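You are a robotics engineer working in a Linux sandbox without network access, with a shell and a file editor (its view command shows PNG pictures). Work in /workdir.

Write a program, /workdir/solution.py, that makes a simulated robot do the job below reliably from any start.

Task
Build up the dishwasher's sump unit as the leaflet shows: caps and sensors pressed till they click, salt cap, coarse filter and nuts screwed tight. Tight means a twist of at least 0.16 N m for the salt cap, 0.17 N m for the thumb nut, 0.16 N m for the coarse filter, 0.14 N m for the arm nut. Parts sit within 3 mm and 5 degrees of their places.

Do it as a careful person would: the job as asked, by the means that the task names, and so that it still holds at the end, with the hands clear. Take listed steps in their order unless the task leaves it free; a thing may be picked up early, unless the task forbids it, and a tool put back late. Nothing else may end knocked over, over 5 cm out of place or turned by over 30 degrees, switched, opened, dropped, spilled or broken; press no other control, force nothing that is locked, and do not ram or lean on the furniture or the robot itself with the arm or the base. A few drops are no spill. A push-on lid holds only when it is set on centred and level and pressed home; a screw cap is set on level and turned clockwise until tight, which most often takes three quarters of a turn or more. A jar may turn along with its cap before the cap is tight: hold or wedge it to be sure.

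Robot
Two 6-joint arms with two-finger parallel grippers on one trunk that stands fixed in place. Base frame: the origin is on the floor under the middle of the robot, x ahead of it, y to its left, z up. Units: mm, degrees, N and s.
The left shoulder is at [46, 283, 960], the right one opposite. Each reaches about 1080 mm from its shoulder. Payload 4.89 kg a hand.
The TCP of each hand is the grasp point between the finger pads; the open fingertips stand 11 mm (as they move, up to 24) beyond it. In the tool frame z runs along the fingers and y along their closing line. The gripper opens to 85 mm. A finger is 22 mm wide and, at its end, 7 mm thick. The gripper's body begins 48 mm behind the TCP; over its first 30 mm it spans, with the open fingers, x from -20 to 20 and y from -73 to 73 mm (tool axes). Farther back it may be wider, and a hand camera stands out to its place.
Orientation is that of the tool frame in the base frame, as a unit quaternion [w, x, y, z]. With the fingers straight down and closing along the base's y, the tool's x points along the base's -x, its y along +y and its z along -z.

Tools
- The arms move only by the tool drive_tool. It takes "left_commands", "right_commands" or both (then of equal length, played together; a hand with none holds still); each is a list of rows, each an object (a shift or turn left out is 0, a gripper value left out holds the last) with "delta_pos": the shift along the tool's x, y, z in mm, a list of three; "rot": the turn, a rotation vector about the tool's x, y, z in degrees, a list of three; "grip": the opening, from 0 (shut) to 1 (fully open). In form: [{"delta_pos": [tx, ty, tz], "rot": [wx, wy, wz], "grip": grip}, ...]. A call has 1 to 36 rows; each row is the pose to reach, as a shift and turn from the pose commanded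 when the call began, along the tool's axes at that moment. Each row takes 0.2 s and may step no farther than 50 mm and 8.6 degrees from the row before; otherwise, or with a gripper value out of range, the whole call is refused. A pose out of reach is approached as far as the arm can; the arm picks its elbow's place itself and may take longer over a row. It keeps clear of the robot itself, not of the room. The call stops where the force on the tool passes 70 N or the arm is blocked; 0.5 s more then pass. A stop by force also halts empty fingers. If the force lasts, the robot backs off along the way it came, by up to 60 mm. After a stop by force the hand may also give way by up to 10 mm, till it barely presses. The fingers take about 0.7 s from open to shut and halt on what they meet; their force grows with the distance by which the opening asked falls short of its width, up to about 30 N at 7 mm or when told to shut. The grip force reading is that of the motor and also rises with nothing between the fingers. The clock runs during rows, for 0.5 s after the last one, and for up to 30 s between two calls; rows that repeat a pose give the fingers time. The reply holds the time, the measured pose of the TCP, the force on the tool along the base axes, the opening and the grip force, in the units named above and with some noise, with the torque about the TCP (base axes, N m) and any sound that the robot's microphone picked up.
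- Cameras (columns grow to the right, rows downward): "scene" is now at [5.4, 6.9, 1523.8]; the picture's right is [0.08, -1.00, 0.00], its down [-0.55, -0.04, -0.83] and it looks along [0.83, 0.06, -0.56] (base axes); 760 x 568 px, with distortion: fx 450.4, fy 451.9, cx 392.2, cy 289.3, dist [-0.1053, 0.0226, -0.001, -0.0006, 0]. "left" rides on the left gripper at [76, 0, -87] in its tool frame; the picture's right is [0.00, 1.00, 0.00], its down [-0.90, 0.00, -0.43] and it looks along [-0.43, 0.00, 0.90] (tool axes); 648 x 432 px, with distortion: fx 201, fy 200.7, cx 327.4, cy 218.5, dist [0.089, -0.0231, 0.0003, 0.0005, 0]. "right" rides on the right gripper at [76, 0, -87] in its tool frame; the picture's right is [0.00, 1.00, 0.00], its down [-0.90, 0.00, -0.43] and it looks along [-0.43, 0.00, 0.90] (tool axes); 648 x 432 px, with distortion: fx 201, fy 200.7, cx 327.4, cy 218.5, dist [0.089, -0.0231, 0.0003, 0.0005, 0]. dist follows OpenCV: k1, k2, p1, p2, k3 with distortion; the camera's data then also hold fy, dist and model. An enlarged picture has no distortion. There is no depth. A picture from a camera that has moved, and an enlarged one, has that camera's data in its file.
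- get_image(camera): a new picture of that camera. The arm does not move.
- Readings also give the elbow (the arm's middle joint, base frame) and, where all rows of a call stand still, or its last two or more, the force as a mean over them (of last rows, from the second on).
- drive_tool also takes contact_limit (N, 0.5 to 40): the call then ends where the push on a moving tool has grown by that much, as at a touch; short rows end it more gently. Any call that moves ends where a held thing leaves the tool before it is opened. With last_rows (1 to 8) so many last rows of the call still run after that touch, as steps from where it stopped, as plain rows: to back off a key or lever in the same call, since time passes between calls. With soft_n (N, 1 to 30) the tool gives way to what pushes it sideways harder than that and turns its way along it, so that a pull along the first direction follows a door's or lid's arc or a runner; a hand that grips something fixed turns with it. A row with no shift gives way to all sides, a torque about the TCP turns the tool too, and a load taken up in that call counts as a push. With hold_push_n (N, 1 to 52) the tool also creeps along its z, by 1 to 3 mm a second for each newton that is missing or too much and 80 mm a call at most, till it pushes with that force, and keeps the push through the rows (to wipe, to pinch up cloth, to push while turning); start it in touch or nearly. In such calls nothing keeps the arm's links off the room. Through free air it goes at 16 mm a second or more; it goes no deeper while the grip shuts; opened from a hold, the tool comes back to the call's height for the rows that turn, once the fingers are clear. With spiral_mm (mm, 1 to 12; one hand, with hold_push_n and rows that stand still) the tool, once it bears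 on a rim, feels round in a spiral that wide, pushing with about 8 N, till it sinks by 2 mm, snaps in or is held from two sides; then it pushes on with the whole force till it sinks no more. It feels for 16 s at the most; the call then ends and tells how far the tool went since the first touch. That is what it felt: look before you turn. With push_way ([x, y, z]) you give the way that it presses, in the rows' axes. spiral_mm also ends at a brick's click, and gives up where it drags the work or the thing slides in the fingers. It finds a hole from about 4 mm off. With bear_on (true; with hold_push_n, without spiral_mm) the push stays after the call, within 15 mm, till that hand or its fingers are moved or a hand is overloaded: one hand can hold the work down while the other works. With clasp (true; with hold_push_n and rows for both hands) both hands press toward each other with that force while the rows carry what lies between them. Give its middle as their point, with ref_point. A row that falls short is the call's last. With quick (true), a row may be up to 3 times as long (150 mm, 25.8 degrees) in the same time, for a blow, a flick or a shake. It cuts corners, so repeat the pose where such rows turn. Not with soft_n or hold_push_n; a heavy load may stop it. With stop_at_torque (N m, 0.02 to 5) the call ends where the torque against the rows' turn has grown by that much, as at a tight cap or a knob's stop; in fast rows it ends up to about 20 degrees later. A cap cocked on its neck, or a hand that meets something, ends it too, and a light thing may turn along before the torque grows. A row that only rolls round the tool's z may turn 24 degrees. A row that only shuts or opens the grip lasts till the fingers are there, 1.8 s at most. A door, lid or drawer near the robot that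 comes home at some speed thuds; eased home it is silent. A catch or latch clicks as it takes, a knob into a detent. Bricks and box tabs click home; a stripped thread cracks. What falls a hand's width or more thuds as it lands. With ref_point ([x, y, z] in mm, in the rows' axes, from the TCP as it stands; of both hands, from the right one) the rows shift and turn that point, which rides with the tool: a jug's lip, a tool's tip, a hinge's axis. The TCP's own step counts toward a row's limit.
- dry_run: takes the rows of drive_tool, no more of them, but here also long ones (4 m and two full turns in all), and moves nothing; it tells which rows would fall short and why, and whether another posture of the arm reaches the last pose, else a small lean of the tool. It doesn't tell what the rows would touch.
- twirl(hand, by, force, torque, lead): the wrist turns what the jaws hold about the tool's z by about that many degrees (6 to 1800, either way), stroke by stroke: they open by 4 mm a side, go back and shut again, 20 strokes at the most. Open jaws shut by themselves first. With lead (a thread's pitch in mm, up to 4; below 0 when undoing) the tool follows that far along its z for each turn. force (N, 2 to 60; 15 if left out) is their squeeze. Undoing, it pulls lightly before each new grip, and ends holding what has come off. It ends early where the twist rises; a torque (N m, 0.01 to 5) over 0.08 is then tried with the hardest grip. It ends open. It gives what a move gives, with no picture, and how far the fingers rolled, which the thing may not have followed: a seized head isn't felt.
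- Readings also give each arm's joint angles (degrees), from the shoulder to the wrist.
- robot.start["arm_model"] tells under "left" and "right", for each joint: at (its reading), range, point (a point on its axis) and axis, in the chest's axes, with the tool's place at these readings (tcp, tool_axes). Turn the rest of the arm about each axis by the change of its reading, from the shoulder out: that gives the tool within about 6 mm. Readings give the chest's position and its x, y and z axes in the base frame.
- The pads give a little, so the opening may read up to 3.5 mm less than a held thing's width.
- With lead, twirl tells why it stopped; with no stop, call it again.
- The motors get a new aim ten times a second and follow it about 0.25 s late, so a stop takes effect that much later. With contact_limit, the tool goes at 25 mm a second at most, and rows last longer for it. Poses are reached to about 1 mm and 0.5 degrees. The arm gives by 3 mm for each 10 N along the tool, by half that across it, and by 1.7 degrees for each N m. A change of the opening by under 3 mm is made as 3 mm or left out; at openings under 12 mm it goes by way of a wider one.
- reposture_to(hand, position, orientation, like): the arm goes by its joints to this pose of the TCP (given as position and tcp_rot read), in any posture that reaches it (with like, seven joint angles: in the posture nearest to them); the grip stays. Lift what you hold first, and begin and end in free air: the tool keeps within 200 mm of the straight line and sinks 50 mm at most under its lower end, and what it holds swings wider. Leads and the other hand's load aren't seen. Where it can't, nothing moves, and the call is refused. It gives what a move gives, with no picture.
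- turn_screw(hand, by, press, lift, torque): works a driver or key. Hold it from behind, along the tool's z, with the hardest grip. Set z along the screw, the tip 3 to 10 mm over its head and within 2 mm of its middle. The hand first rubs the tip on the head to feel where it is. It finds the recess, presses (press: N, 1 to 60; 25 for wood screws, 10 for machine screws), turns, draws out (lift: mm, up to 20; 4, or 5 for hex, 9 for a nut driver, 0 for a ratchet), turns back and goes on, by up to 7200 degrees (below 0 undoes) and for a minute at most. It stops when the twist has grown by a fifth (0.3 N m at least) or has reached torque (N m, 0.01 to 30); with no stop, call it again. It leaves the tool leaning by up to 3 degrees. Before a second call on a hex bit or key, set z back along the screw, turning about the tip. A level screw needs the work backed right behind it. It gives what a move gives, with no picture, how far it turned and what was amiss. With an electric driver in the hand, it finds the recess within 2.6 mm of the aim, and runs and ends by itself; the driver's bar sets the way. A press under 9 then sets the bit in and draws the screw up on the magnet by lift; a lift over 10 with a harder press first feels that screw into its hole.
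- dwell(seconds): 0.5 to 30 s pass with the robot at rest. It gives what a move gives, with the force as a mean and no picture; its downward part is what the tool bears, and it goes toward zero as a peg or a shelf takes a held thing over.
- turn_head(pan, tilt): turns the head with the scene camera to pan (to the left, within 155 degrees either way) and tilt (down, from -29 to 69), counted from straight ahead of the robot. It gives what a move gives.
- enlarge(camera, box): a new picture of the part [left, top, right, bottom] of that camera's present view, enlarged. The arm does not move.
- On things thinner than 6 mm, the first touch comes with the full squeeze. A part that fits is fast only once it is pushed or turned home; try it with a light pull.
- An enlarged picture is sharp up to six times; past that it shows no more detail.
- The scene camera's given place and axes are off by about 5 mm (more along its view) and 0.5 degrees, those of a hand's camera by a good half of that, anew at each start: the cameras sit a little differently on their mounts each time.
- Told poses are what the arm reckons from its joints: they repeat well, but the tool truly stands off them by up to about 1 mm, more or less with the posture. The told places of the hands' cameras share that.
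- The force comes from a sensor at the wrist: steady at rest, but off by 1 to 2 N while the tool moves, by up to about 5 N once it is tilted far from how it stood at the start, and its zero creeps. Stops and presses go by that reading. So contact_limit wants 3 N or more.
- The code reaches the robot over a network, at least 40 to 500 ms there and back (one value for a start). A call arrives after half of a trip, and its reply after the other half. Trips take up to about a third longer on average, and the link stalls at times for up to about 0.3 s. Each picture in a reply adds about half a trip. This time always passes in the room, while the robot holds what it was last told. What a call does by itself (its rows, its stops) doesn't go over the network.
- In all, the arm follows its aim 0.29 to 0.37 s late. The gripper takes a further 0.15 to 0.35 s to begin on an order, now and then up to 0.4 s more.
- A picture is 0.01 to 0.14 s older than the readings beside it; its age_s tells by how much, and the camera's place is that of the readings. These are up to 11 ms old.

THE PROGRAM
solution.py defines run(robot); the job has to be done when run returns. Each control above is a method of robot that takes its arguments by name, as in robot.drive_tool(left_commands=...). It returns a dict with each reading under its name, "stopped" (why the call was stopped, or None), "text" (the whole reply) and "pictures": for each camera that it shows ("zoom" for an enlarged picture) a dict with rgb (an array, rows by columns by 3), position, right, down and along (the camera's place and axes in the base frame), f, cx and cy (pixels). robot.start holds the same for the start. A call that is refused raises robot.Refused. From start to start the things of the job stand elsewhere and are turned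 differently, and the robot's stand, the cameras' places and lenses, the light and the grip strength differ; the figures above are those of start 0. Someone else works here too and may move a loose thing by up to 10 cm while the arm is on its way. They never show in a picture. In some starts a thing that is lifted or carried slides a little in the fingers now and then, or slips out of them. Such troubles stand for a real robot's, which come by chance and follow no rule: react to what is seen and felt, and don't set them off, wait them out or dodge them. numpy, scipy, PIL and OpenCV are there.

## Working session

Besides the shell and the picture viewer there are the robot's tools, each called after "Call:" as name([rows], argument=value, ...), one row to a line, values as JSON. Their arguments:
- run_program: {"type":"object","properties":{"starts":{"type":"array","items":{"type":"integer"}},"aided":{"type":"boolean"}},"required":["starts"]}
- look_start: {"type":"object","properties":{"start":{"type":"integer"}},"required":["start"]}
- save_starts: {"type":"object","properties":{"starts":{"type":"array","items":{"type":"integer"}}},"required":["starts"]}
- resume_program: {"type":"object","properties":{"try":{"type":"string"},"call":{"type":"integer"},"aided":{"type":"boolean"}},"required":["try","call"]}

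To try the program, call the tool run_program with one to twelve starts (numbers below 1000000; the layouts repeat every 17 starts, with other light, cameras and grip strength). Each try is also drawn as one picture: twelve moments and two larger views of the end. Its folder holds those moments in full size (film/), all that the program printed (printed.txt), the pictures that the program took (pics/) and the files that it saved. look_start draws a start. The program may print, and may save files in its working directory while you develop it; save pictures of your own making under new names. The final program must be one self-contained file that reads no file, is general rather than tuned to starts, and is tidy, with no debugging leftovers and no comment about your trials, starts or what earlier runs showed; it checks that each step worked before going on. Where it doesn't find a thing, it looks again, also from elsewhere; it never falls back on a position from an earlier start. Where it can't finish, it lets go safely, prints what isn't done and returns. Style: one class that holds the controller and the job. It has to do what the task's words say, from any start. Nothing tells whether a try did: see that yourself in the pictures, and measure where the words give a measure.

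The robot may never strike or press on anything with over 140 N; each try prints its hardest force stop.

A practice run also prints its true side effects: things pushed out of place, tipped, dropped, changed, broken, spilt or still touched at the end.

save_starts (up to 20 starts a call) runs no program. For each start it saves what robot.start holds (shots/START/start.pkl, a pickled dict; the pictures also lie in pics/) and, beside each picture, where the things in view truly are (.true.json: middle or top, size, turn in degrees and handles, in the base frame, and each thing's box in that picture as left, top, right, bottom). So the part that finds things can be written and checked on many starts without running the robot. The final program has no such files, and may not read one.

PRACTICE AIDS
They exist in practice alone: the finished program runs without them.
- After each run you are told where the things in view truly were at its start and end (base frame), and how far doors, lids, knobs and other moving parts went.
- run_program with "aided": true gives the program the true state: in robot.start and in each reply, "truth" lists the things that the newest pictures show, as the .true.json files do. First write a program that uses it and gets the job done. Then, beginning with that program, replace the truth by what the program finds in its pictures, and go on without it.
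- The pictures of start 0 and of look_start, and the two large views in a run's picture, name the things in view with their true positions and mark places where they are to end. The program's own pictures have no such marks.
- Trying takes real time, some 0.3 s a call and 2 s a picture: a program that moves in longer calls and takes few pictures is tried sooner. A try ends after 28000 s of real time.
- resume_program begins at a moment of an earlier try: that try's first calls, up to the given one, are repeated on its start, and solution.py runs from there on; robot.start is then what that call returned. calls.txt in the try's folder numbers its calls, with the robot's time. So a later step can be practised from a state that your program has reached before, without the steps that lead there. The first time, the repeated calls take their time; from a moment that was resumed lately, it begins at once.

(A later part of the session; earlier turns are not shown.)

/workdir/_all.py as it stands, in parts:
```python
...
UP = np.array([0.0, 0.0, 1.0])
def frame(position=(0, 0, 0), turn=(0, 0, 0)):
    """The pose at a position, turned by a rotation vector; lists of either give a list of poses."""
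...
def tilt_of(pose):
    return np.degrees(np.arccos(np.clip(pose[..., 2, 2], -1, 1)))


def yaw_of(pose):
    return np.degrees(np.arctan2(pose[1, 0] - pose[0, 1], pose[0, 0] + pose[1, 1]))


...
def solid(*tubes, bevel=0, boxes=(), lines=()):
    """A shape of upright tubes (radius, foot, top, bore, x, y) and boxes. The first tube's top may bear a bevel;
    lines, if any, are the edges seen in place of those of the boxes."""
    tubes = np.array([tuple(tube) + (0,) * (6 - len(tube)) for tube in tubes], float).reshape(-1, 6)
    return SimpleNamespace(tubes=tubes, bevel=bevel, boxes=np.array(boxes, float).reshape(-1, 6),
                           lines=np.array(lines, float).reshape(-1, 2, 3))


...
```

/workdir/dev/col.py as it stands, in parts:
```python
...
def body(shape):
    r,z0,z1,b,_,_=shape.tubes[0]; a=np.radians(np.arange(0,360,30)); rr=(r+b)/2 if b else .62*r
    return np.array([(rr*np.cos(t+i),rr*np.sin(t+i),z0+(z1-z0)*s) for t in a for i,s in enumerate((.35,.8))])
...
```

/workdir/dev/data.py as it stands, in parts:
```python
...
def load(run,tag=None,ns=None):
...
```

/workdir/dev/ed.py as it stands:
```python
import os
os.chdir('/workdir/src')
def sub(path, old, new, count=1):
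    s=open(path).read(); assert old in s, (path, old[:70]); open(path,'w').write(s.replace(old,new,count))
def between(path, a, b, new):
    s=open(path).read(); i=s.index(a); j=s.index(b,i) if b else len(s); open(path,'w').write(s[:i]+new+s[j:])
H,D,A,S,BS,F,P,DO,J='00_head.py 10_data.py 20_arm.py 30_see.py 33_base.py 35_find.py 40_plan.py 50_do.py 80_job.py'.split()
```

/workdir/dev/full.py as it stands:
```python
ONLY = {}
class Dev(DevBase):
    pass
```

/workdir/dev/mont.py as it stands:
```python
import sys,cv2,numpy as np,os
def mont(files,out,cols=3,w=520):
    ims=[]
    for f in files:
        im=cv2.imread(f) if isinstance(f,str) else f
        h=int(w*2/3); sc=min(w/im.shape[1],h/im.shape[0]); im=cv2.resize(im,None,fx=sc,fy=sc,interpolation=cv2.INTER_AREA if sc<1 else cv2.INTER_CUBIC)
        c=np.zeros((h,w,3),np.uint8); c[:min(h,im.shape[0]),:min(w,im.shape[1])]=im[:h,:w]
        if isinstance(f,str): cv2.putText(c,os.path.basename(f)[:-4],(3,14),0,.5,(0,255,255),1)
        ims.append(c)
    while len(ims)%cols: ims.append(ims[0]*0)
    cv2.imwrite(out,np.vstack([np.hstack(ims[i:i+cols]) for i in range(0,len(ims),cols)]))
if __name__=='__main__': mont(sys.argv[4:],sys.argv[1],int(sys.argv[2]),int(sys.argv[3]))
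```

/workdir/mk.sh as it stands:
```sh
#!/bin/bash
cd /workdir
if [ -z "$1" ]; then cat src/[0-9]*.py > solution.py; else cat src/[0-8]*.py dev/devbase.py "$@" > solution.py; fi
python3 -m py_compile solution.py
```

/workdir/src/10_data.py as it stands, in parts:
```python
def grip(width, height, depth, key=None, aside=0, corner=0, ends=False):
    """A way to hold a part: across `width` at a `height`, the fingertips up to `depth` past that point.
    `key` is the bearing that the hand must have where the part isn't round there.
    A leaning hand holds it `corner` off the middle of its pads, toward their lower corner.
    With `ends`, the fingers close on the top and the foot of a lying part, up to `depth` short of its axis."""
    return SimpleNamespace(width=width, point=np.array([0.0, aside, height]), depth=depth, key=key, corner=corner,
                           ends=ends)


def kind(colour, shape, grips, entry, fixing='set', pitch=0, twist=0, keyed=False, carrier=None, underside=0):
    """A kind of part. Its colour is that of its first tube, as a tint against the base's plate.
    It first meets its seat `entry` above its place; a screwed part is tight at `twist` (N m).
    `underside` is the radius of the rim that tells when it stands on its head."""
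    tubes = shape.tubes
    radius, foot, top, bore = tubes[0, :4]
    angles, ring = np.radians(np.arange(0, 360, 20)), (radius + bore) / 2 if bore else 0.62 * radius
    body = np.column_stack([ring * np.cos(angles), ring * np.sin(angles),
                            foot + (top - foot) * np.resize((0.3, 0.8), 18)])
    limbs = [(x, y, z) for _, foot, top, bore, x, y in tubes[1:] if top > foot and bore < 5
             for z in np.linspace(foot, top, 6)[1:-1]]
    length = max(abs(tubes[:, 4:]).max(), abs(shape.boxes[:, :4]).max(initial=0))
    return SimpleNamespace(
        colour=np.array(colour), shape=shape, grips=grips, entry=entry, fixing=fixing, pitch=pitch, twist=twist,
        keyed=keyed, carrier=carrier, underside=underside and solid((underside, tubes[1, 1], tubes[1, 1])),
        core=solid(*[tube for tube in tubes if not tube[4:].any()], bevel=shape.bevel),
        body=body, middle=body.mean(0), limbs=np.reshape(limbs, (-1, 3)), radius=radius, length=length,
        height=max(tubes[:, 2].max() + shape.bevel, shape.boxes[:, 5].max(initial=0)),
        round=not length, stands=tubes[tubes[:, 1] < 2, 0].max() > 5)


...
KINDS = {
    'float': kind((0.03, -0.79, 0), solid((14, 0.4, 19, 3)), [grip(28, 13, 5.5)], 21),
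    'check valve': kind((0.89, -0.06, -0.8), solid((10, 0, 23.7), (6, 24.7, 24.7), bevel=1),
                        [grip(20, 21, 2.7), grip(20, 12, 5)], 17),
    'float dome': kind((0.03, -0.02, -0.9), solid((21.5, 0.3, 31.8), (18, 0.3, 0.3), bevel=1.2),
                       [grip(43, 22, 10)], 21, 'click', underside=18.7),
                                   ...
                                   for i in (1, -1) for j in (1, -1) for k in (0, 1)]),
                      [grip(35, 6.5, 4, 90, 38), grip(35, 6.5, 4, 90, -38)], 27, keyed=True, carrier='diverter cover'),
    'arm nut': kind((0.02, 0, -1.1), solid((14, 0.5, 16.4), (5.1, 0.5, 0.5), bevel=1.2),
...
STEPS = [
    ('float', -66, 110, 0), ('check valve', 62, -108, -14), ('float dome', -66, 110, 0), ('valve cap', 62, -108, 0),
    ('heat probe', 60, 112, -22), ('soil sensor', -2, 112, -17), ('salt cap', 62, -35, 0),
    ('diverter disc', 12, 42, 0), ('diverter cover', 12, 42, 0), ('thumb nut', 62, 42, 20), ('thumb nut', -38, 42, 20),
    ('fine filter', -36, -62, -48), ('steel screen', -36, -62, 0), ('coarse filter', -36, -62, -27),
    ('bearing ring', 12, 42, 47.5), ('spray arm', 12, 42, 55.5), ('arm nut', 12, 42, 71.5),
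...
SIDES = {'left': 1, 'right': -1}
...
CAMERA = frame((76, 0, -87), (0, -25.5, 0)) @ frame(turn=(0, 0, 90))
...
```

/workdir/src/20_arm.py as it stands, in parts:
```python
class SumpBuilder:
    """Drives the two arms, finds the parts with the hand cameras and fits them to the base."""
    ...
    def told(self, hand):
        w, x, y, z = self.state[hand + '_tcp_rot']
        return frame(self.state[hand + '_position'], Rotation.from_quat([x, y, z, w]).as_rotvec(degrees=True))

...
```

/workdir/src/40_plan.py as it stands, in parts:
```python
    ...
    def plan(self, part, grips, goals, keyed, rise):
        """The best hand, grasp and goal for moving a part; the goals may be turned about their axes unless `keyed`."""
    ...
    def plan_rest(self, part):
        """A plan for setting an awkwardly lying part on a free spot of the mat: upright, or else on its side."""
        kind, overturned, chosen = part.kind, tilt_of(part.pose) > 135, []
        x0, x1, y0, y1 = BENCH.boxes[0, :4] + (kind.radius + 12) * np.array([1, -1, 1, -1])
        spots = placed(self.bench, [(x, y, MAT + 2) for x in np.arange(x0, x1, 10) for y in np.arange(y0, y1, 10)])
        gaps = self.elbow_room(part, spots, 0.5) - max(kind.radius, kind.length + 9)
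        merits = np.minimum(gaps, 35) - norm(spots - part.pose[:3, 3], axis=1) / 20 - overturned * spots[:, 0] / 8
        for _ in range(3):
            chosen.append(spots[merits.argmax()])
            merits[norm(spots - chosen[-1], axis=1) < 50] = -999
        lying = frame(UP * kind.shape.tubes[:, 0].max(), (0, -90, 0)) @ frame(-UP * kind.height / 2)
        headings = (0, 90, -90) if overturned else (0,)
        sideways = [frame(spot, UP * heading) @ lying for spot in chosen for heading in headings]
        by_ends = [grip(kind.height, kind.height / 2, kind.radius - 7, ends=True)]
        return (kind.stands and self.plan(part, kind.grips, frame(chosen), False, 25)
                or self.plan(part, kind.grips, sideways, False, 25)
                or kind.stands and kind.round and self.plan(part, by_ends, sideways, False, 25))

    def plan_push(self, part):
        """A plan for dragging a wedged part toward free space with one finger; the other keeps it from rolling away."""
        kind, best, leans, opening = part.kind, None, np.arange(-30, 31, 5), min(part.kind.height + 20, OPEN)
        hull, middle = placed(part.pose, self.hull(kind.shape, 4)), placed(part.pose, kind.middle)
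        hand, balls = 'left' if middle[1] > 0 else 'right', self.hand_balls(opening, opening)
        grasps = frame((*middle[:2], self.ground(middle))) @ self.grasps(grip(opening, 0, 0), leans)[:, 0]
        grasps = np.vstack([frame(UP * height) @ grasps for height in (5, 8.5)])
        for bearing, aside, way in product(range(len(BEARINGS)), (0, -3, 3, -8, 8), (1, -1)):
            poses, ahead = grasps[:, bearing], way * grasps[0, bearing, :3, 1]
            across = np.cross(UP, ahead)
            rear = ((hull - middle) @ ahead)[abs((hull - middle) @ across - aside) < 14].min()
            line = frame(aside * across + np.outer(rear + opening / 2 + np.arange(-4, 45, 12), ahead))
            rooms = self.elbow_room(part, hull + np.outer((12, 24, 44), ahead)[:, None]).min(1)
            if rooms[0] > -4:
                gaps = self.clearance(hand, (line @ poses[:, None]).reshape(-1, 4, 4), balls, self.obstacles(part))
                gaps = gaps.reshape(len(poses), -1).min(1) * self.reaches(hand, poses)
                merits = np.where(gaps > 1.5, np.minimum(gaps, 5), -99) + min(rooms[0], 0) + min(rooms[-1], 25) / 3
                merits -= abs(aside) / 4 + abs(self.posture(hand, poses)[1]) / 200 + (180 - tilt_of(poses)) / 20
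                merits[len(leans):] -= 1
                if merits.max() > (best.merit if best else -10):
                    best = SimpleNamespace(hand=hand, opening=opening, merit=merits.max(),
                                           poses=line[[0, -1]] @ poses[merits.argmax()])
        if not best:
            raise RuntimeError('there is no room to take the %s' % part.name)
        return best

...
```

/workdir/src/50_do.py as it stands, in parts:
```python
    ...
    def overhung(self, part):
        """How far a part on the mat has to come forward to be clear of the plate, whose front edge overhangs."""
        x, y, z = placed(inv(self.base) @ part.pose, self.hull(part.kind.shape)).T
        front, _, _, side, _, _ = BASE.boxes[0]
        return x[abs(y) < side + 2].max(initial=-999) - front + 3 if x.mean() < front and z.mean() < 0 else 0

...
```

```bash
cd /workdir; python3 dev/brief.py 018_start25 | tail -4 | cut -c1-500; cat > dev/t_ends.py <<'E'
ONLY = {116: [2, 4]}
class Dev(DevBase):
    def restore(self, path):
        super().restore(path)
        self.aimed = {h: self.told(h) for h in SIDES}
        self.told_mount = {h: CAMERA for h in SIDES}
E
echo '{"116": "/workdir/runs/020_start116/state_2.pkl"}' > dev/resume.json; ./mk.sh dev/t_ends.py
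```

```text
13 coarse filter #606 t1144: i p(r12 L0 m10) DROP 6/13 [-21. -95. 24.] I(filter v273-275 NONE 0.07) S0(v276-287) cand: cand: i p(r12 L0 m10) v4.9 c[4.5] 
14 bearing ring #669 t1263: I(ring v298-300 t21.9 0.83) p(l30 L10 m9) v-1.3 i p(l30 L0 m11) v0.5 c[-0.0] 
15 spray arm #713 t1350: i p(l35 L0 m7) DROP 4/12 [-55. 25. 105.] I(arm v318-320 NONE 0.08) S0(v321-332) cand: cand: i p- p- p- i p- p- p- i p- p- p- i p- p- p- i p- p- p- i p- p- p- i p- p- p- i p- p- p- i p- p- p- i p- p- p- i p- p- p- i p- p- p- i p- p- p- LOST spray arm 
16 arm nut #858 t1781: I(nut v373-375 t30.0 0.81) p(l28 L0 m10) v-1.9 i p(l28 L0 m12) v7.2 c[6.7] end t 1861 undone 1
```

Call:
resume_program(try="020_start116", call=213)

```text
start 116: the program ran to its end; ended at 659 s after 187 calls; force stops 0; side effects: none; picture: runs/021_start116/film.png
truly, at the start (base frame, mm): check valve middle [911.0, -138.0, 760.0], turned -103.0 degrees; float middle [894.0, 230.0, 757.0], turned 38.0 degrees; diverter disc middle [647.0, 337.0, 755.0], turned -177.0 degrees; diverter cover middle [911.0, 299.0, 789.0], turned 95.0 degrees; fine filter middle [750.0, -150.0, 777.0], turned -90.0 degrees; steel screen middle [665.0, -332.0, 754.0], turned 28.0 degrees; bearing ring middle [785.0, 465.0, 750.0], turned -44.0 degrees; spray arm middle [675.0, 50.0, 756.0], turned -90.0 degrees; valve cap middle [678.0, -160.0, 757.0], turned -170.0 degrees; soil sensor middle [835.0, 235.0, 765.0], turned -90.0 degrees; heat probe middle [748.0, 218.0, 757.0], turned 89.0 degrees; float dome middle [670.0, 250.0, 764.0], turned -90.0 degrees; salt cap middle [891.0, -359.0, 758.0], turned 100.0 degrees; thumb nut middle [721.0, 400.0, 755.0], turned -61.0 degrees;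 thumb nut middle [916.0, 411.0, 755.0], turned 121.0 degrees; coarse filter middle [905.0, -250.0, 778.0], turned 144.0 degrees
truly, at the end (base frame, mm): check valve middle [892.0, -58.0, 806.0], turned -93.0 degrees; float middle [763.0, 160.0, 817.0], turned 97.0 degrees; diverter disc middle [647.0, 337.0, 755.0], turned -177.0 degrees; diverter cover middle [911.0, 299.0, 789.0], turned 95.0 degrees; fine filter middle [750.0, -150.0, 777.0], turned -90.0 degrees; steel screen middle [665.0, -332.0, 754.0], turned 28.0 degrees; bearing ring middle [785.0, 465.0, 750.0], turned -44.0 degrees; spray arm middle [675.0, 50.0, 756.0], turned -90.0 degrees; valve cap middle [678.0, -160.0, 757.0], turned -170.0 degrees; soil sensor middle [835.0, 235.0, 765.0], turned -90.0 degrees; heat probe middle [890.0, 162.0, 806.0], turned 66.0 degrees; float dome middle [764.0, 160.0, 825.0], turned 162.0 degrees; salt cap middle [891.0, -359.0, 758.0], turned 100.0 degrees; thumb nut middle [721.0, 400.0, 755.0], turned -61.0 degrees; thumb nut middle [916.0, 411.0, 755.0], turned 121.0 degrees; coarse filter middle [905.0, -250.0, 778.0], turned 144.0 degrees
Not done: valve cap, soil sensor, salt cap, diverter disc, diverter cover, thumb nut, thumb nut, fine filter, steel screen, coarse filter, bearing ring, spray arm, arm nut.
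```

```bash
cd /workdir; python3 dev/brief.py 021_start116 | cut -c1-900; grep -A16 'plan left grip33' runs/021_start116/log.txt | cut -c1-170
```

```text
## 021_start116 grip 0 
2 float dome #116 t362: I(dome v57-59 NONE 0.00) S0(v60-71) cand: cand:dome:45 dome:28 cpu8 FORGOT heat probe [72] I(dome v73-75 t90.1 0.74) S1(v76-87) cand: cand:probe:29 probe:25 cpu14 I(probe v89-91 t89.3 0.67) I(dome v93-95 t90.0 0.75) p- p- p(l33.0 L90 m4) v-0.8 I(dome v99-101 t89.9 0.87) p(l43 L40 m8) v-1.9 i p(l43 L0 m12) v4.7 v0.8 c[0.8] ok c[-0.4] 
4 heat probe #246 t563: I(probe v116-118 t89.4 0.67) p- p(l7.6 L100 m6) v-3.7 I(probe v122-124 t90.0 0.74) p(l18 L50 m4) v20.7 v1.5 c[0.9] ok c[-0.5] end t 659 undone 13
* plan left grip33.0 open43.0 lean90 merit4.0 tipz16.5 take55 put0 goal [-134.1  214.6  -36.5] t90.0 y-160 
#181 t464 l11  p[692.3 151.6 841.6] F[-0.6, -1.2, -1.2] T0.13 w43.1/0.0  
   fit float dome v[96] d[-0.68 -0.41 -0.16] r[ 0.  0. -0.] s0.70 n109 at [-115.7  129.9  -38.1] t90.0 y8
#183 t466 l1 cont=8 p[691.3 150.4 806.3] F[-0.1, -1.7, -1.6] T0.21 w43.1/0.0  
#184 t468 l4 cont=6 p[691.5 150.5 792.4] F[-0.5, -1.6, -2.2] T0.18 w43.1/0.1  
#185 t470 l1  p[691.4 150.5 792.5] F[-0.9, -1.2, -1.6] T0.13 w33.2/30.7  
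   fit float dome v[97] d[-0.66 -0.13 -0.09] r[-0.  -0.1  0. ] s0.54 n78 at [-115.7  129.2  -38.5] t90.1 y8
   fit float dome v[97] d[ 0.01 -0.06 -0.31] r[ 0.  1. -0.] s0.55 n92 at [-115.8  129.4  -38.8] t89.1 y8
#187 t471 l2  p[691.2 150.4 804.4] F[-0.4, -1.0, -3.2] T0.1 w33.2/30.6 [ 18.4 -85.5   9.9] 
#188 t472 l3  p[673.5 150.7 805.3] F[-0.3, -1.8, -2.4] T0.19 w33.2/30.9 [  0.7 -85.2  10.8] 
#189 t473 l3  p[673.7 150.6 850.1] F[-0.5, -2.0, -2.2] T0.19 w33.2/31.2 [  0.9 -85.3  55.6] 
#190 t479 l25  p[677.8 262.  835.2] F[-0.4, 0.6, 0.0] T0.0 w33.2/30.9 [ 0.2 -0.5 25.2] 
#191 t482 l9 cont=4 p[677.9 262.8 819.3] F[0.1, 0.0, -0.8] T0.0 w33.2/30.3 [0.3 0.3 9.3] 
#192 t484 l7 cont=4 p[677.7 262.5 809.2] F[0.3, 0.5, 0.5] T0.01 w33.2/30.7 [ 0.1  0.  -0.8] force@7
* lower 4 -0.8 
#193 t485 l1  p[677.7 262.5 809.3] F[0.1, 0.5, 0.0] T0.01 w43.1/0.0 [ 0.1  0.  -0.7] 
#194 t486 l3  p[677.7 262.6 849.2] F[0.2, 0.5, -0.5] T-0.02 w43.1/0.0  
```

```bash
cd /workdir; export OMP_NUM_THREADS=1; grep 'inspect spray' runs/018_start25/log.txt | cut -c1-140 | tail -3; python3 dev/mont.py /tmp/m.png 2 600 runs/018_start25/v/{337,338}.png; cat > /tmp/t_arm.py <<'E'
import pickle,glob,sys,re,time,numpy as np
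src=''.join(open(f).read() for f in sorted(glob.glob('/workdir/src/[0-8]*.py')))
exec(src)
np.set_printoptions(suppress=True,precision=1,linewidth=220)
b=SumpBuilder.__new__(SumpBuilder); vars(b).update(pickle.load(open('runs/018_start25/state_15.pkl','rb')))
for p,(n,*pl) in zip(b.parts,STEPS): p.kind=KINDS[n]
v=pickle.load(open(f'runs/018_start25/v/340.pkl','rb'))
for p,(n,pose,on) in zip(b.parts,v['parts']): p.pose=pose
part=b.parts[15]; r=inv(b.base)@part.pose; print(r[:3,3],tilt_of(r),yaw_of(r), b.overhung(part))
def show(pl): return pl and (pl.hand,pl.grip.width,round(pl.merit,1),round(180-tilt_of(part.pose@pl.grasp)),(inv(b.base)@pl.goal)[:3,3],round(yaw_of(pl.goal)))
seat=b.base@part.place
print(show(b.plan(part,part.kind.grips,[seat,seat@frame(turn=UP*180)],True,37)))
print(show(b.plan_rest(part)))
try: pl=b.plan_push(part); print(pl.merit,pl.opening,(inv(b.base)@pl.poses)[:,:3,3])
except RuntimeError as e: print(e)
E
python3 /tmp/t_arm.py
```

```text
* inspect spray arm v364-365 [-116.4   15.4  -60. ] t0.0 y2 -> [-116.1   15.3  -60. ] t0.0 y3 s0.65/0.65 cpu0
* inspect spray arm v367-368 [-116.1   15.3  -60. ] t0.0 y3 -> [-116.3   15.3  -60. ] t0.0 y3 s0.65/0.65 cpu0
* inspect spray arm v370-371 [-116.3   15.3  -60. ] t0.0 y3 -> [-116.2   15.3  -60. ] t0.0 y3 s0.66/0.66 cpu0
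[-116.6   15.6  -60. ] 0.0 1.9526329085254612 6.409202792421581
None
False
4.841381024168487 36.3 [[-138.4  138.5  -31.9]
 [-130.    91.2  -31.9]]
```

View /tmp/m.png

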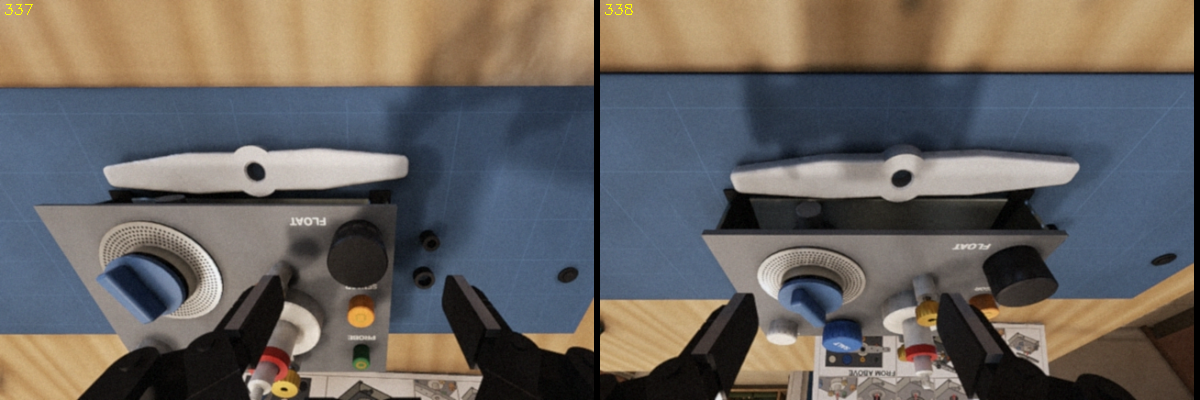

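```bash
cd /workdir; for d in runs/01[56]_* runs/020_*; do awk -v d=${d#runs/} '/^\* =====/{n=$4" "$5} /^#.*left the tool/{s=s n"; "} END{if(s) print d, s}' $d/log.txt; done; grep -h 'slipped out' runs/01[56]_*/log.txt runs/020_*/log.txt | cut -c1-80
```

```text
015_start4 valve cap; 
016_start29 thumb nut; 
016_start33 thumb nut; 
020_start107 check valve; thumb nut; 
020_start111 thumb nut; 
020_start116 float dome; 
```

```bash
cd /workdir; export OMP_NUM_THREADS=1; grep -h 'plan .* grip35 .*goal \[12.  42.  55' runs/01[56]_*/log.txt runs/020_*/log.txt | awk '{print $7}' | tr '\n' ' '; python3 - <<'E'
exec(open('dev/ed.py').read())
sub(D,"""                      [grip(35, 6.5, 4, 90, 38), grip(35, 6.5, 4, 90, -38)], 27, keyed=True, carrier='diverter cover'),""",
"""                      [grip(35, 6.5, 4, 90, 38), grip(35, 6.5, 4, 90, -38), grip(44, 15.5, 3, 0)], 27,
                      keyed=True, carrier='diverter cover'),""")
E
python3 /tmp/t_arm.py
```

```text
merit3.2 merit7.0 merit7.5 merit7.5 merit7.6 merit6.8 merit7.1 merit7.2 merit7.4 merit5.1 merit-3.4 merit7.3 merit6.8 merit7.1 merit7.2 merit7.0 merit7.3 merit3.0 merit6.3 [-116.6   15.6  -60. ] 0.0 1.9526329085254612 6.409202792421581
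('left', 44, np.float64(0.3), 10, array([12. , 42. , 55.5]), 0)
('right', 44, np.float64(0.7), 10, array([ -90.1, -325.6,  -58. ]), 0)
4.841381024168487 36.3 [[-138.4  138.5  -31.9]
 [-130.    91.2  -31.9]]
```

```bash
cd /workdir; export OMP_NUM_THREADS=1; python3 - <<'E'
exec(open('dev/ed.py').read())
sub(D,"""                      [grip(35, 6.5, 4, 90, 38), grip(35, 6.5, 4, 90, -38), grip(44, 15.5, 3, 0)], 27,
                      keyed=True, carrier='diverter cover'),""","""                      [grip(35, 6.5, 4, 90, 38), grip(35, 6.5, 4, 90, -38)], 27, keyed=True, carrier='diverter cover',
                      spare=grip(44, 15.5, 3, 0)),""")
between(D,'def kind(','    tubes = shape.tubes','''def kind(colour, shape, grips, entry, fixing='set', pitch=0, twist=0, keyed=False, carrier=None, underside=0,
         spare=None):
    """A kind of part. Its colour is that of its first tube, as a tint against the base's plate.
    It first meets its seat `entry` above its place; a screwed part is tight at `twist` (N m).
    `underside` is the radius of the rim that tells when it stands on its head.
    The `spare` grip only serves to get it out of a narrow place."""
''')
between(D,'    return SimpleNamespace(\n        colour','\n\nMAT,','''    height, stands = max(tubes[:, 2].max() + shape.bevel, shape.boxes[:, 5].max(initial=0)), tubes[:, 1] < 2
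    stands = tubes[stands, 0].max() > 5
    spares = [spare] if spare else [grip(height, height / 2, radius - 7, ends=True)] * bool(stands and not length)
    return SimpleNamespace(
        colour=np.array(colour), shape=shape, grips=grips, spares=spares, entry=entry, fixing=fixing, pitch=pitch,
        twist=twist, keyed=keyed, carrier=carrier, underside=underside and solid((underside, tubes[1, 1], tubes[1, 1])),
        core=solid(*[tube for tube in tubes if not tube[4:].any()], bevel=shape.bevel), body=body, middle=body.mean(0),
        limbs=np.reshape(limbs, (-1, 3)), radius=radius, length=length, height=height, round=not length, stands=stands)
''')
sub(D,'''    height, stands = max(tubes[:, 2].max() + shape.bevel, shape.boxes[:, 5].max(initial=0)), tubes[:, 1] < 2
    stands = tubes[stands, 0].max() > 5
''','''    height = max(tubes[:, 2].max() + shape.bevel, shape.boxes[:, 5].max(initial=0))
    stands = tubes[tubes[:, 1] < 2, 0].max() > 5
''')
between(P,"        by_ends = [","    def plan_push",'''        grips = kind.grips + kind.spares
        upright = kind.stands and self.plan(part, grips, frame(chosen), False, 25)
        return upright or self.plan(part, grips, sideways, False, 25)

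''')
E
sed -n 10,34p src/10_data.py; python3 /tmp/t_arm.py;  sed -i '/g=grip(33/,$d' /tmp/t_ends.py; python3 /tmp/t_ends.py; python3 - <<'E'
import glob
exec(''.join(open(f).read() for f in sorted(glob.glob('/workdir/src/[0-8]*.py'))))
print({n:[(float(g.width),float(g.depth)) for g in k.spares] for n,k in KINDS.items()})
E
```

```text
def kind(colour, shape, grips, entry, fixing='set', pitch=0, twist=0, keyed=False, carrier=None, underside=0,
         spare=None):
    """A kind of part. Its colour is that of its first tube, as a tint against the base's plate.
    It first meets its seat `entry` above its place; a screwed part is tight at `twist` (N m).
    `underside` is the radius of the rim that tells when it stands on its head.
    The `spare` grip only serves to get it out of a narrow place."""
    tubes = shape.tubes
    radius, foot, top, bore = tubes[0, :4]
    angles, ring = np.radians(np.arange(0, 360, 20)), (radius + bore) / 2 if bore else 0.62 * radius
    body = np.column_stack([ring * np.cos(angles), ring * np.sin(angles),
                            foot + (top - foot) * np.resize((0.3, 0.8), 18)])
    limbs = [(x, y, z) for _, foot, top, bore, x, y in tubes[1:] if top > foot and bore < 5
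             for z in np.linspace(foot, top, 6)[1:-1]]
    length = max(abs(tubes[:, 4:]).max(), abs(shape.boxes[:, :4]).max(initial=0))
    height = max(tubes[:, 2].max() + shape.bevel, shape.boxes[:, 5].max(initial=0))
    stands = tubes[tubes[:, 1] < 2, 0].max() > 5
    spares = [spare] if spare else [grip(height, height / 2, radius - 7, ends=True)] * bool(stands and not length)
    return SimpleNamespace(
        colour=np.array(colour), shape=shape, grips=grips, spares=spares, entry=entry, fixing=fixing, pitch=pitch,
        twist=twist, keyed=keyed, carrier=carrier, underside=underside and solid((underside, tubes[1, 1], tubes[1, 1])),
        core=solid(*[tube for tube in tubes if not tube[4:].any()], bevel=shape.bevel), body=body, middle=body.mean(0),
        limbs=np.reshape(limbs, (-1, 3)), radius=radius, length=length, height=height, round=not length, stands=stands)


MAT, TABLE = -60.0, -68.0  # heights against the base's plate
[-116.6   15.6  -60. ] 0.0 1.9526329085254612 6.409202792421581
None
('right', 44, np.float64(0.7), 10, array([ -90.1, -325.6,  -58. ]), 0)
4.841381024168487 36.3 [[-138.4  138.5  -31.9]
 [-130.    91.2  -31.9]]
98 [-111.5  127.7  -38.1] [ 0.3 -0.9 -0. ] overhung 14.4 ('left', np.float64(33.0), np.float64(3.6), 60, array([-133.9,  214.5,  -36.5])) 1.3
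105 [-108.4  115.6  -38.3] [ 0.4 -0.9 -0. ] overhung 18.1 ('left', np.float64(33.0), np.float64(1.1), 55, array([-133.9,  214.5,  -36.5])) 1.2
113 [-107.8  112.9  -37.9] [ 0.4 -0.9 -0. ] overhung 18.3 ('left', np.float64(33.0), np.float64(1.1), 54, array([-133.9,  214.5,  -36.5])) 1.2
125 [-109.2  105.5  -37.8] [ 0.5 -0.9 -0. ] overhung 17.4 ('left', np.float64(33.0), np.float64(0.9), 60, array([-133.9,  214.5,  -36.5])) 1.2
{'float': [(19.0, 7.0)], 'check valve': [(25.7, 3.0)], 'float dome': [(33.0, 14.5)], 'valve cap': [(19.400000000000002, 10.5)], 'heat probe': [], 'soil sensor': [(35.8, 5.0)], 'salt cap': [(20.0, 17.0)], 'diverter disc': [], 'diverter cover': [], 'thumb nut': [(15.1, 5.300000000000001)], 'fine filter': [(58.2, 17.6)], 'steel screen': [(12.7, 43.0)], 'coarse filter': [], 'bearing ring': [(8.1, 8.0)], 'spray arm': [(44.0, 3.0)], 'arm nut': [(17.599999999999998, 7.0)]}
```

```bash
cd /workdir; export OMP_NUM_THREADS=1; ./mk.sh dev/full.py; (time timeout 500 python3 dev/mock.py 0) 2>&1 | tail -8 | cut -c1-200; ./mk.sh; awk 'length>120' solution.py | wc -l; python3 -m pyflakes solution.py 2>&1 | head
```

```text
The sump unit is built.
0 sim time 918.4000000000016 ok

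real	0m27.358s
user	0m25.840s
sys	0m0.752s
0
python3.13: No module named pyflakes
```

```bash
cd /workdir; cp solution.py /tmp/sol_022.py; grep -c 'class ' solution.py; grep -n 'open(\|pickle\|truth' solution.py
```

```text
1
```

Call:
run_program(starts=[204,205,206,207,208,210,214,216])

```text
start 204: the program ran to its end; ended at 2095 s after 1052 calls; force stops 0; side effects: none; picture: runs/022_start204/film.png
truly, at the start (base frame, mm): check valve middle [950.0, -180.0, 760.0], turned -40.0 degrees; float middle [782.0, 187.0, 757.0], turned -90.0 degrees; diverter disc middle [751.0, 320.0, 755.0], turned 35.0 degrees; diverter cover middle [929.0, 253.0, 789.0], turned -90.0 degrees; fine filter middle [785.0, -223.0, 777.0], turned -10.0 degrees; steel screen middle [762.0, -367.0, 754.0], turned 17.0 degrees; bearing ring middle [684.0, 399.0, 749.0], turned -21.0 degrees; spray arm middle [725.0, 0.0, 756.0], turned -90.0 degrees; valve cap middle [725.0, -185.0, 757.0], turned -90.0 degrees; soil sensor middle [885.0, 185.0, 765.0], turned -90.0 degrees; heat probe middle [822.0, 175.0, 757.0], turned 30.0 degrees; float dome middle [720.0, 200.0, 764.0], turned -90.0 degrees; salt cap middle [932.0, -369.0, 758.0], turned -48.0 degrees; thumb nut middle [824.0, 420.0, 750.0], turned -169.0 degrees; thumb nut middle [819.0, 371.0, 755.0], turned -173.0 degrees; coarse filter middle [964.0, -281.0, 778.0], turned 127.0 degrees
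truly, at the end (base frame, mm): float middle [815.0, 109.0, 817.0], turned -69.0 degrees; diverter disc middle [893.0, 41.0, 815.0], turned 90.0 degrees; diverter cover middle [893.0, 41.0, 849.0], turned -90.0 degrees; fine filter middle [844.0, -63.0, 789.0], turned 9.0 degrees; steel screen middle [844.0, -63.0, 814.0], turned 47.0 degrees; bearing ring middle [893.0, 42.0, 860.0], turned -29.0 degrees; spray arm middle [893.0, 41.0, 872.0], turned -90.0 degrees; valve cap middle [943.0, -109.0, 818.0], turned -90.0 degrees; soil sensor middle [880.0, 111.0, 809.0], turned -89.0 degrees; heat probe middle [942.0, 111.0, 806.0], turned 114.0 degrees; float dome middle [816.0, 109.0, 825.0], turned -90.0 degrees; salt cap middle [943.0, -36.0, 818.0], turned 74.0 degrees; thumb nut middle [843.0, 41.0, 835.0], turned -143.0 degrees; thumb nut middle [943.0, 41.0, 835.0], turned 172.0 degrees; coarse filter middle [845.0, -63.0, 811.0], turned 27.0 degrees; arm nut middle [893.0, 41.0, 888.0], turned 154.0 degrees
Trouble: the heat probe is not where it was.
Trouble: the left hand stopped short: stopped in row 18 (left hand): the held thing left the tool; the commanded pose is now the measured one.
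The sump unit is built.

start 205: the program ran to its end; ended at 2235 s after 1014 calls; force stops 0; side effects: none; picture: runs/022_start205/film.png
truly, at the start (base frame, mm): check valve middle [937.0, -56.0, 760.0], turned -174.0 degrees; float middle [782.0, 337.0, 757.0], turned -90.0 degrees; diverter disc middle [700.0, 419.0, 755.0], turned -76.0 degrees; diverter cover middle [845.0, 425.0, 789.0], turned -90.0 degrees; fine filter middle [848.0, -47.0, 777.0], turned -111.0 degrees; steel screen middle [748.0, -191.0, 754.0], turned -157.0 degrees; bearing ring middle [952.0, 567.0, 749.0], turned 31.0 degrees; spray arm middle [725.0, 150.0, 756.0], turned -90.0 degrees; valve cap middle [721.0, -46.0, 757.0], turned -177.0 degrees; soil sensor middle [885.0, 335.0, 765.0], turned -90.0 degrees; heat probe middle [835.0, 335.0, 768.0], turned -90.0 degrees; float dome middle [720.0, 350.0, 764.0], turned -90.0 degrees; salt cap middle [876.0, -165.0, 758.0], turned -145.0 degrees; thumb nut middle [747.0, 574.0, 752.0], turned -5.0 degrees; thumb nut middle [841.0, 554.0, 755.0], turned -146.0 degrees; coarse filter middle [973.0, -139.0, 778.0], turned 124.0 degrees
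truly, at the end (base frame, mm): check valve middle [943.0, 42.0, 806.0], turned 157.0 degrees; float middle [814.0, 261.0, 817.0], turned -60.0 degrees; diverter disc middle [893.0, 193.0, 815.0], turned -90.0 degrees; diverter cover middle [893.0, 193.0, 849.0], turned -90.0 degrees; fine filter middle [845.0, 89.0, 789.0], turned -99.0 degrees; steel screen middle [844.0, 89.0, 814.0], turned -133.0 degrees; bearing ring middle [893.0, 194.0, 860.0], turned -30.0 degrees; spray arm middle [893.0, 193.0, 872.0], turned -90.0 degrees; valve cap middle [943.0, 43.0, 819.0], turned -46.0 degrees; soil sensor middle [879.0, 263.0, 809.0], turned -90.0 degrees; heat probe middle [941.0, 263.0, 806.0], turned -100.0 degrees; float dome middle [815.0, 261.0, 825.0], turned -100.0 degrees; salt cap middle [943.0, 116.0, 818.0], turned 6.0 degrees; thumb nut middle [843.0, 193.0, 835.0], turned 74.0 degrees; thumb nut middle [943.0, 193.0, 835.0], turned 160.0 degrees; coarse filter middle [845.0, 89.0, 811.0], turned -64.0 degrees
Trouble: the diverter disc is not where it was.
The sump unit is built.

start 206: the program ran to its end; ended at 1699 s after 904 calls; force stops 0; side effects: none; picture: runs/022_start206/film.png
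truly, at the start (base frame, mm): check valve middle [821.0, -212.0, 760.0], turned 147.0 degrees; float middle [732.0, 187.0, 757.0], turned -90.0 degrees; diverter disc middle [678.0, 285.0, 755.0], turned -90.0 degrees; diverter cover middle [795.0, 275.0, 789.0], turned -90.0 degrees; fine filter middle [750.0, -200.0, 777.0], turned -90.0 degrees; steel screen middle [652.0, -319.0, 754.0], turned 11.0 degrees; bearing ring middle [835.0, 417.0, 749.0], turned 45.0 degrees; spray arm middle [675.0, 0.0, 756.0], turned -90.0 degrees; valve cap middle [684.0, -175.0, 757.0], turned -95.0 degrees; soil sensor middle [835.0, 185.0, 765.0], turned -90.0 degrees; heat probe middle [764.0, 175.0, 757.0], turned 172.0 degrees; float dome middle [907.0, 275.0, 764.0], turned 74.0 degrees; salt cap middle [787.0, -372.0, 758.0], turned -144.0 degrees; thumb nut middle [886.0, 385.0, 755.0], turned -32.0 degrees; thumb nut middle [778.0, 403.0, 755.0], turned 136.0 degrees; coarse filter middle [900.0, -301.0, 778.0], turned 58.0 degrees
truly, at the end (base frame, mm): check valve middle [893.0, -108.0, 806.0], turned 148.0 degrees; float middle [766.0, 109.0, 817.0], turned -70.0 degrees; diverter disc middle [844.0, 41.0, 815.0], turned -90.0 degrees; diverter cover middle [844.0, 42.0, 849.0], turned -90.0 degrees; fine filter middle [796.0, -62.0, 789.0], turned -80.0 degrees; steel screen middle [796.0, -62.0, 814.0], turned 31.0 degrees; spray arm middle [844.0, 42.0, 872.0], turned -90.0 degrees; valve cap middle [894.0, -108.0, 819.0], turned -35.0 degrees; soil sensor middle [830.0, 112.0, 809.0], turned -90.0 degrees; heat probe middle [892.0, 111.0, 806.0], turned 68.0 degrees; float dome middle [766.0, 110.0, 825.0], turned 51.0 degrees; salt cap middle [894.0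, -36.0, 818.0], turned 70.0 degrees; thumb nut middle [894.0, 41.0, 835.0], turned -101.0 degrees; thumb nut middle [794.0, 42.0, 835.0], turned 85.0 degrees; coarse filter middle [796.0, -62.0, 811.0], turned -154.0 degrees; arm nut middle [844.0, 42.0, 888.0], turned 124.0 degrees
Trouble: the float dome is not where it was.
The sump unit is built.

start 207: the program ran to its end; ended at 1619 s after 882 calls; force stops 0; side effects: none; picture: runs/022_start207/film.png
truly, at the start (base frame, mm): check valve middle [880.0, -135.0, 760.0], turned -90.0 degrees; float middle [782.0, 237.0, 757.0], turned -90.0 degrees; diverter disc middle [957.0, 380.0, 755.0], turned -48.0 degrees; diverter cover middle [845.0, 325.0, 789.0], turned -90.0 degrees; fine filter middle [800.0, -150.0, 777.0], turned -90.0 degrees; steel screen middle [796.0, -304.0, 754.0], turned 26.0 degrees; bearing ring middle [866.0, 465.0, 750.0], turned 174.0 degrees; spray arm middle [725.0, 50.0, 756.0], turned -90.0 degrees; valve cap middle [725.0, -135.0, 757.0], turned -90.0 degrees; soil sensor middle [885.0, 235.0, 765.0], turned -90.0 degrees; heat probe middle [821.0, 218.0, 757.0], turned 19.0 degrees; float dome middle [978.0, 278.0, 764.0], turned -81.0 degrees; salt cap middle [927.0, -322.0, 758.0], turned 71.0 degrees; thumb nut middle [860.0, 396.0, 755.0], turned 46.0 degrees; thumb nut middle [773.0, 445.0, 755.0], turned 167.0 degrees; coarse filter middle [968.0, -191.0, 778.0], turned -62.0 degrees
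truly, at the end (base frame, mm): check valve middle [942.0, -60.0, 806.0], turned -150.0 degrees; float middle [815.0, 159.0, 817.0], turned -70.0 degrees; diverter disc middle [893.0, 90.0, 815.0], turned -91.0 degrees; diverter cover middle [893.0, 90.0, 849.0], turned -90.0 degrees; fine filter middle [844.0, -14.0, 789.0], turned -81.0 degrees; steel screen middle [844.0, -14.0, 814.0], turned 45.0 degrees; bearing ring middle [893.0, 90.0, 860.0], turned 95.0 degrees; spray arm middle [893.0, 89.0, 872.0], turned -90.0 degrees; valve cap middle [942.0, -60.0, 818.0], turned 129.0 degrees; soil sensor middle [879.0, 160.0, 809.0], turned -100.0 degrees; heat probe middle [941.0, 160.0, 806.0], turned 78.0 degrees; float dome middle [815.0, 159.0, 825.0], turned -91.0 degrees; salt cap middle [943.0, 13.0, 818.0], turned -80.0 degrees; thumb nut middle [843.0, 91.0, 835.0], turned 5.0 degrees; thumb nut middle [943.0, 90.0, 835.0], turned 113.0 degrees; coarse filter middle [844.0, -13.0, 811.0], turned 117.0 degrees
The sump unit is built.

start 208: the program ran to its end; ended at 1576 s after 912 calls; force stops 0; side effects: none; picture: runs/022_start208/film.png
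truly, at the start (base frame, mm): check valve middle [696.0, -235.0, 760.0], turned -4.0 degrees; float middle [732.0, 137.0, 757.0], turned -90.0 degrees; diverter disc middle [650.0, 227.0, 755.0], turned -104.0 degrees; diverter cover middle [795.0, 225.0, 789.0], turned -90.0 degrees; fine filter middle [750.0, -250.0, 777.0], turned -90.0 degrees; steel screen middle [658.0, -389.0, 754.0], turned 174.0 degrees; bearing ring middle [726.0, 317.0, 752.0], turned 105.0 degrees; spray arm middle [675.0, -50.0, 756.0], turned -90.0 degrees; valve cap middle [907.0, -257.0, 757.0], turned -144.0 degrees; soil sensor middle [835.0, 135.0, 765.0], turned -90.0 degrees; heat probe middle [787.0, 116.0, 757.0], turned 140.0 degrees; float dome middle [670.0, 150.0, 764.0], turned -90.0 degrees; salt cap middle [861.0, -467.0, 756.0], turned -105.0 degrees; thumb nut middle [852.0, 296.0, 755.0], turned 67.0 degrees; thumb nut middle [900.0, 329.0, 755.0], turned 52.0 degrees; coarse filter middle [850.0, -331.0, 778.0], turned 178.0 degrees
truly, at the end (base frame, mm): check valve middle [891.0, -158.0, 806.0], turned 5.0 degrees; float middle [764.0, 61.0, 817.0], turned -80.0 degrees; diverter disc middle [842.0, -8.0, 815.0], turned -91.0 degrees; diverter cover middle [842.0, -8.0, 849.0], turned -90.0 degrees; fine filter middle [793.0, -112.0, 789.0], turned -80.0 degrees; steel screen middle [792.0, -112.0, 814.0], turned -166.0 degrees; bearing ring middle [842.0, -8.0, 860.0], turned -155.0 degrees; spray arm middle [842.0, -8.0, 872.0], turned 90.0 degrees; valve cap middle [891.0, -158.0, 818.0], turned -133.0 degrees; soil sensor middle [828.0, 62.0, 809.0], turned -100.0 degrees; heat probe middle [890.0, 62.0, 806.0], turned 78.0 degrees; float dome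 middle [764.0, 61.0, 825.0], turned -100.0 degrees; salt cap middle [892.0, -85.0, 818.0], turned -177.0 degrees; thumb nut middle [792.0, -7.0, 835.0], turned 24.0 degrees; thumb nut middle [892.0, -8.0, 835.0], turned 9.0 degrees; coarse filter middle [794.0, -111.0, 811.0], turned 16.0 degrees
The sump unit is built.

start 210: the program ran to its end; ended at 1404 s after 861 calls; force stops 0; side effects: none; picture: runs/022_start210/film.png
truly, at the start (base frame, mm): check valve middle [876.0, -69.0, 760.0], turned 17.0 degrees; float middle [883.0, 291.0, 757.0], turned -74.0 degrees; diverter disc middle [652.0, 320.0, 755.0], turned -127.0 degrees; diverter cover middle [878.0, 372.0, 789.0], turned -105.0 degrees; fine filter middle [750.0, -100.0, 777.0], turned -90.0 degrees; steel screen middle [698.0, -237.0, 754.0], turned 51.0 degrees; bearing ring middle [840.0, 516.0, 750.0], turned -122.0 degrees; spray arm middle [675.0, 100.0, 756.0], turned -90.0 degrees; valve cap middle [670.0, -123.0, 757.0], turned -23.0 degrees; soil sensor middle [835.0, 285.0, 765.0], turned -90.0 degrees; heat probe middle [785.0, 285.0, 768.0], turned -90.0 degrees; float dome middle [745.0, 406.0, 764.0], turned -68.0 degrees; salt cap middle [931.0, -187.0, 758.0], turned 148.0 degrees; thumb nut middle [780.0, 530.0, 752.0], turned 0.0 degrees; thumb nut middle [725.0, 460.0, 755.0], turned -90.0 degrees; coarse filter middle [876.0, -274.0, 778.0], turned -146.0 degrees
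truly, at the end (base frame, mm): float middle [764.0, 210.0, 817.0], turned -123.0 degrees; diverter disc middle [842.0, 141.0, 815.0], turned -86.0 degrees; diverter cover middle [842.0, 141.0, 849.0], turned -90.0 degrees; fine filter middle [794.0, 38.0, 789.0], turned -80.0 degrees; steel screen middle [794.0, 37.0, 814.0], turned 71.0 degrees; bearing ring middle [842.0, 141.0, 860.0], turned -162.0 degrees; spray arm middle [842.0, 141.0, 872.0], turned -90.0 degrees; valve cap middle [891.0, -9.0, 819.0], turned -16.0 degrees; soil sensor middle [828.0, 212.0, 809.0], turned -100.0 degrees; heat probe middle [890.0, 211.0, 806.0], turned -110.0 degrees; float dome middle [764.0, 210.0, 825.0], turned -88.0 degrees; salt cap middle [892.0, 64.0, 818.0], turned -7.0 degrees; thumb nut middle [792.0, 142.0, 835.0], turned 102.0 degrees; thumb nut middle [892.0, 141.0, 835.0], turned -172.0 degrees; coarse filter middle [794.0, 38.0, 811.0], turned 25.0 degrees; arm nut middle [842.0, 141.0, 888.0], turned 162.0 degrees
Trouble: the left hand stopped short: stopped in row 10 (left hand): the held thing left the tool; the commanded pose is now the measured one.
The sump unit is built.

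start 214: the program ran to its end; ended at 1778 s after 931 calls; force stops 0; side effects: none; picture: runs/022_start214/film.png
truly, at the start (base frame, mm): check valve middle [894.0, -118.0, 760.0], turned -149.0 degrees; float middle [732.0, 287.0, 757.0], turned -90.0 degrees; diverter disc middle [914.0, 443.0, 755.0], turned -57.0 degrees; diverter cover middle [795.0, 375.0, 789.0], turned -90.0 degrees; fine filter middle [750.0, -100.0, 777.0], turned -90.0 degrees; steel screen middle [661.0, -254.0, 754.0], turned -128.0 degrees; bearing ring middle [761.0, 514.0, 751.0], turned 110.0 degrees; spray arm middle [675.0, 100.0, 756.0], turned -90.0 degrees; valve cap middle [675.0, -85.0, 757.0], turned -90.0 degrees; soil sensor middle [835.0, 285.0, 765.0], turned -90.0 degrees; heat probe middle [765.0, 282.0, 757.0], turned -19.0 degrees; float dome middle [638.0, 320.0, 763.0], turned 130.0 degrees; salt cap middle [858.0, -317.0, 756.0], turned -140.0 degrees; thumb nut middle [673.0, 448.0, 755.0], turned -128.0 degrees; thumb nut middle [882.0, 517.0, 751.0], turned -174.0 degrees; coarse filter middle [825.0, -170.0, 778.0], turned -90.0 degrees
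truly, at the end (base frame, mm): check valve middle [892.0, -10.0, 806.0], turned -147.0 degrees; float middle [764.0, 209.0, 817.0], turned -70.0 degrees; diverter disc middle [843.0, 140.0, 815.0], turned -90.0 degrees; diverter cover middle [844.0, 140.0, 849.0], turned -90.0 degrees; fine filter middle [794.0, 36.0, 789.0], turned -80.0 degrees; steel screen middle [794.0, 36.0, 814.0], turned -108.0 degrees; bearing ring middle [843.0, 140.0, 860.0], turned 15.0 degrees; spray arm middle [844.0, 141.0, 872.0], turned -90.0 degrees; valve cap middle [893.0, -10.0, 818.0], turned -90.0 degrees; soil sensor middle [829.0, 211.0, 809.0], turned -100.0 degrees; heat probe middle [891.0, 210.0, 806.0], turned 158.0 degrees; float dome middle [765.0, 209.0, 825.0], turned 125.0 degrees; salt cap middle [893.0, 63.0, 818.0], turned 60.0 degrees; thumb nut middle [893.0, 140.0, 835.0], turned -180.0 degrees; thumb nut middle [793.0, 141.0, 835.0], turned -105.0 degrees; coarse filter middle [795.0, 37.0, 811.0], turned 27.0 degrees
The sump unit is built.

start 216: the program ran to its end; ended at 1607 s after 925 calls; force stops 0; side effects: none; picture: runs/022_start216/film.png
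truly, at the start (base frame, mm): check valve middle [952.0, -102.0, 760.0], turned -21.0 degrees; float middle [782.0, 287.0, 757.0], turned -90.0 degrees; diverter disc middle [728.0, 385.0, 755.0], turned -90.0 degrees; diverter cover middle [845.0, 375.0, 789.0], turned -90.0 degrees; fine filter middle [800.0, -100.0, 777.0], turned -90.0 degrees; steel screen middle [751.0, -249.0, 754.0], turned -152.0 degrees; bearing ring middle [919.0, 453.0, 752.0], turned 143.0 degrees; spray arm middle [725.0, 100.0, 756.0], turned -90.0 degrees; valve cap middle [736.0, -96.0, 757.0], turned -110.0 degrees; soil sensor middle [885.0, 285.0, 765.0], turned -90.0 degrees; heat probe middle [835.0, 285.0, 768.0], turned -90.0 degrees; float dome middle [720.0, 300.0, 764.0], turned -90.0 degrees; salt cap middle [969.0, -162.0, 758.0], turned 22.0 degrees; thumb nut middle [940.0, 523.0, 752.0], turned 180.0 degrees; thumb nut middle [783.0, 482.0, 755.0], turned 103.0 degrees; coarse filter middle [926.0, -275.0, 778.0], turned 63.0 degrees
truly, at the end (base frame, mm): float middle [813.0, 210.0, 817.0], turned -71.0 degrees; diverter disc middle [890.0, 141.0, 815.0], turned -91.0 degrees; diverter cover middle [891.0, 141.0, 849.0], turned -91.0 degrees; fine filter middle [841.0, 38.0, 789.0], turned -75.0 degrees; steel screen middle [841.0, 38.0, 814.0], turned -130.0 degrees; bearing ring middle [890.0, 141.0, 860.0], turned 124.0 degrees; spray arm middle [890.0, 141.0, 872.0], turned -90.0 degrees; valve cap middle [939.0, -9.0, 818.0], turned 90.0 degrees; soil sensor middle [877.0, 211.0, 809.0], turned -101.0 degrees; heat probe middle [939.0, 211.0, 806.0], turned 29.0 degrees; float dome middle [813.0, 210.0, 825.0], turned -101.0 degrees; salt cap middle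 [940.0, 64.0, 818.0], turned -177.0 degrees; thumb nut middle [841.0, 142.0, 835.0], turned -91.0 degrees; thumb nut middle [941.0, 141.0, 835.0], turned 49.0 degrees; coarse filter middle [842.0, 38.0, 811.0], turned -153.0 degrees; arm nut middle [891.0, 141.0, 888.0], turned -176.0 degrees
The sump unit is built.
```

```bash
cd /workdir; ls runs/022_start210 runs/022_start210/film; ls runs/022_start210/pics | head -5; ls runs/022_start210/pics | wc -l; python3 - <<'E'
from PIL import Image
import glob
print(Image.open('runs/022_start210/film.png').size, [ (f.split('/')[-1],Image.open(f).size) for f in sorted(glob.glob('runs/022_start210/film/*.png'))[-3:]])
E
```

```text
runs/022_start210:
calls.txt
film
film.png
pics
printed.txt
solution.py

runs/022_start210/film:
00_0s.png
01_37s.png
02_103s.png
03_167s.png
04_239s.png
05_336s.png
06_470s.png
07_645s.png
08_838s.png
09_1033s.png
10_1210s.png
11_1404s.png
000_left.json
000_left.png
000_right.json
000_right.png
000_scene.json
502
(1280, 1000) [('09_1033s.png', (640, 400)), ('10_1210s.png', (640, 400)), ('11_1404s.png', (640, 400))]
```

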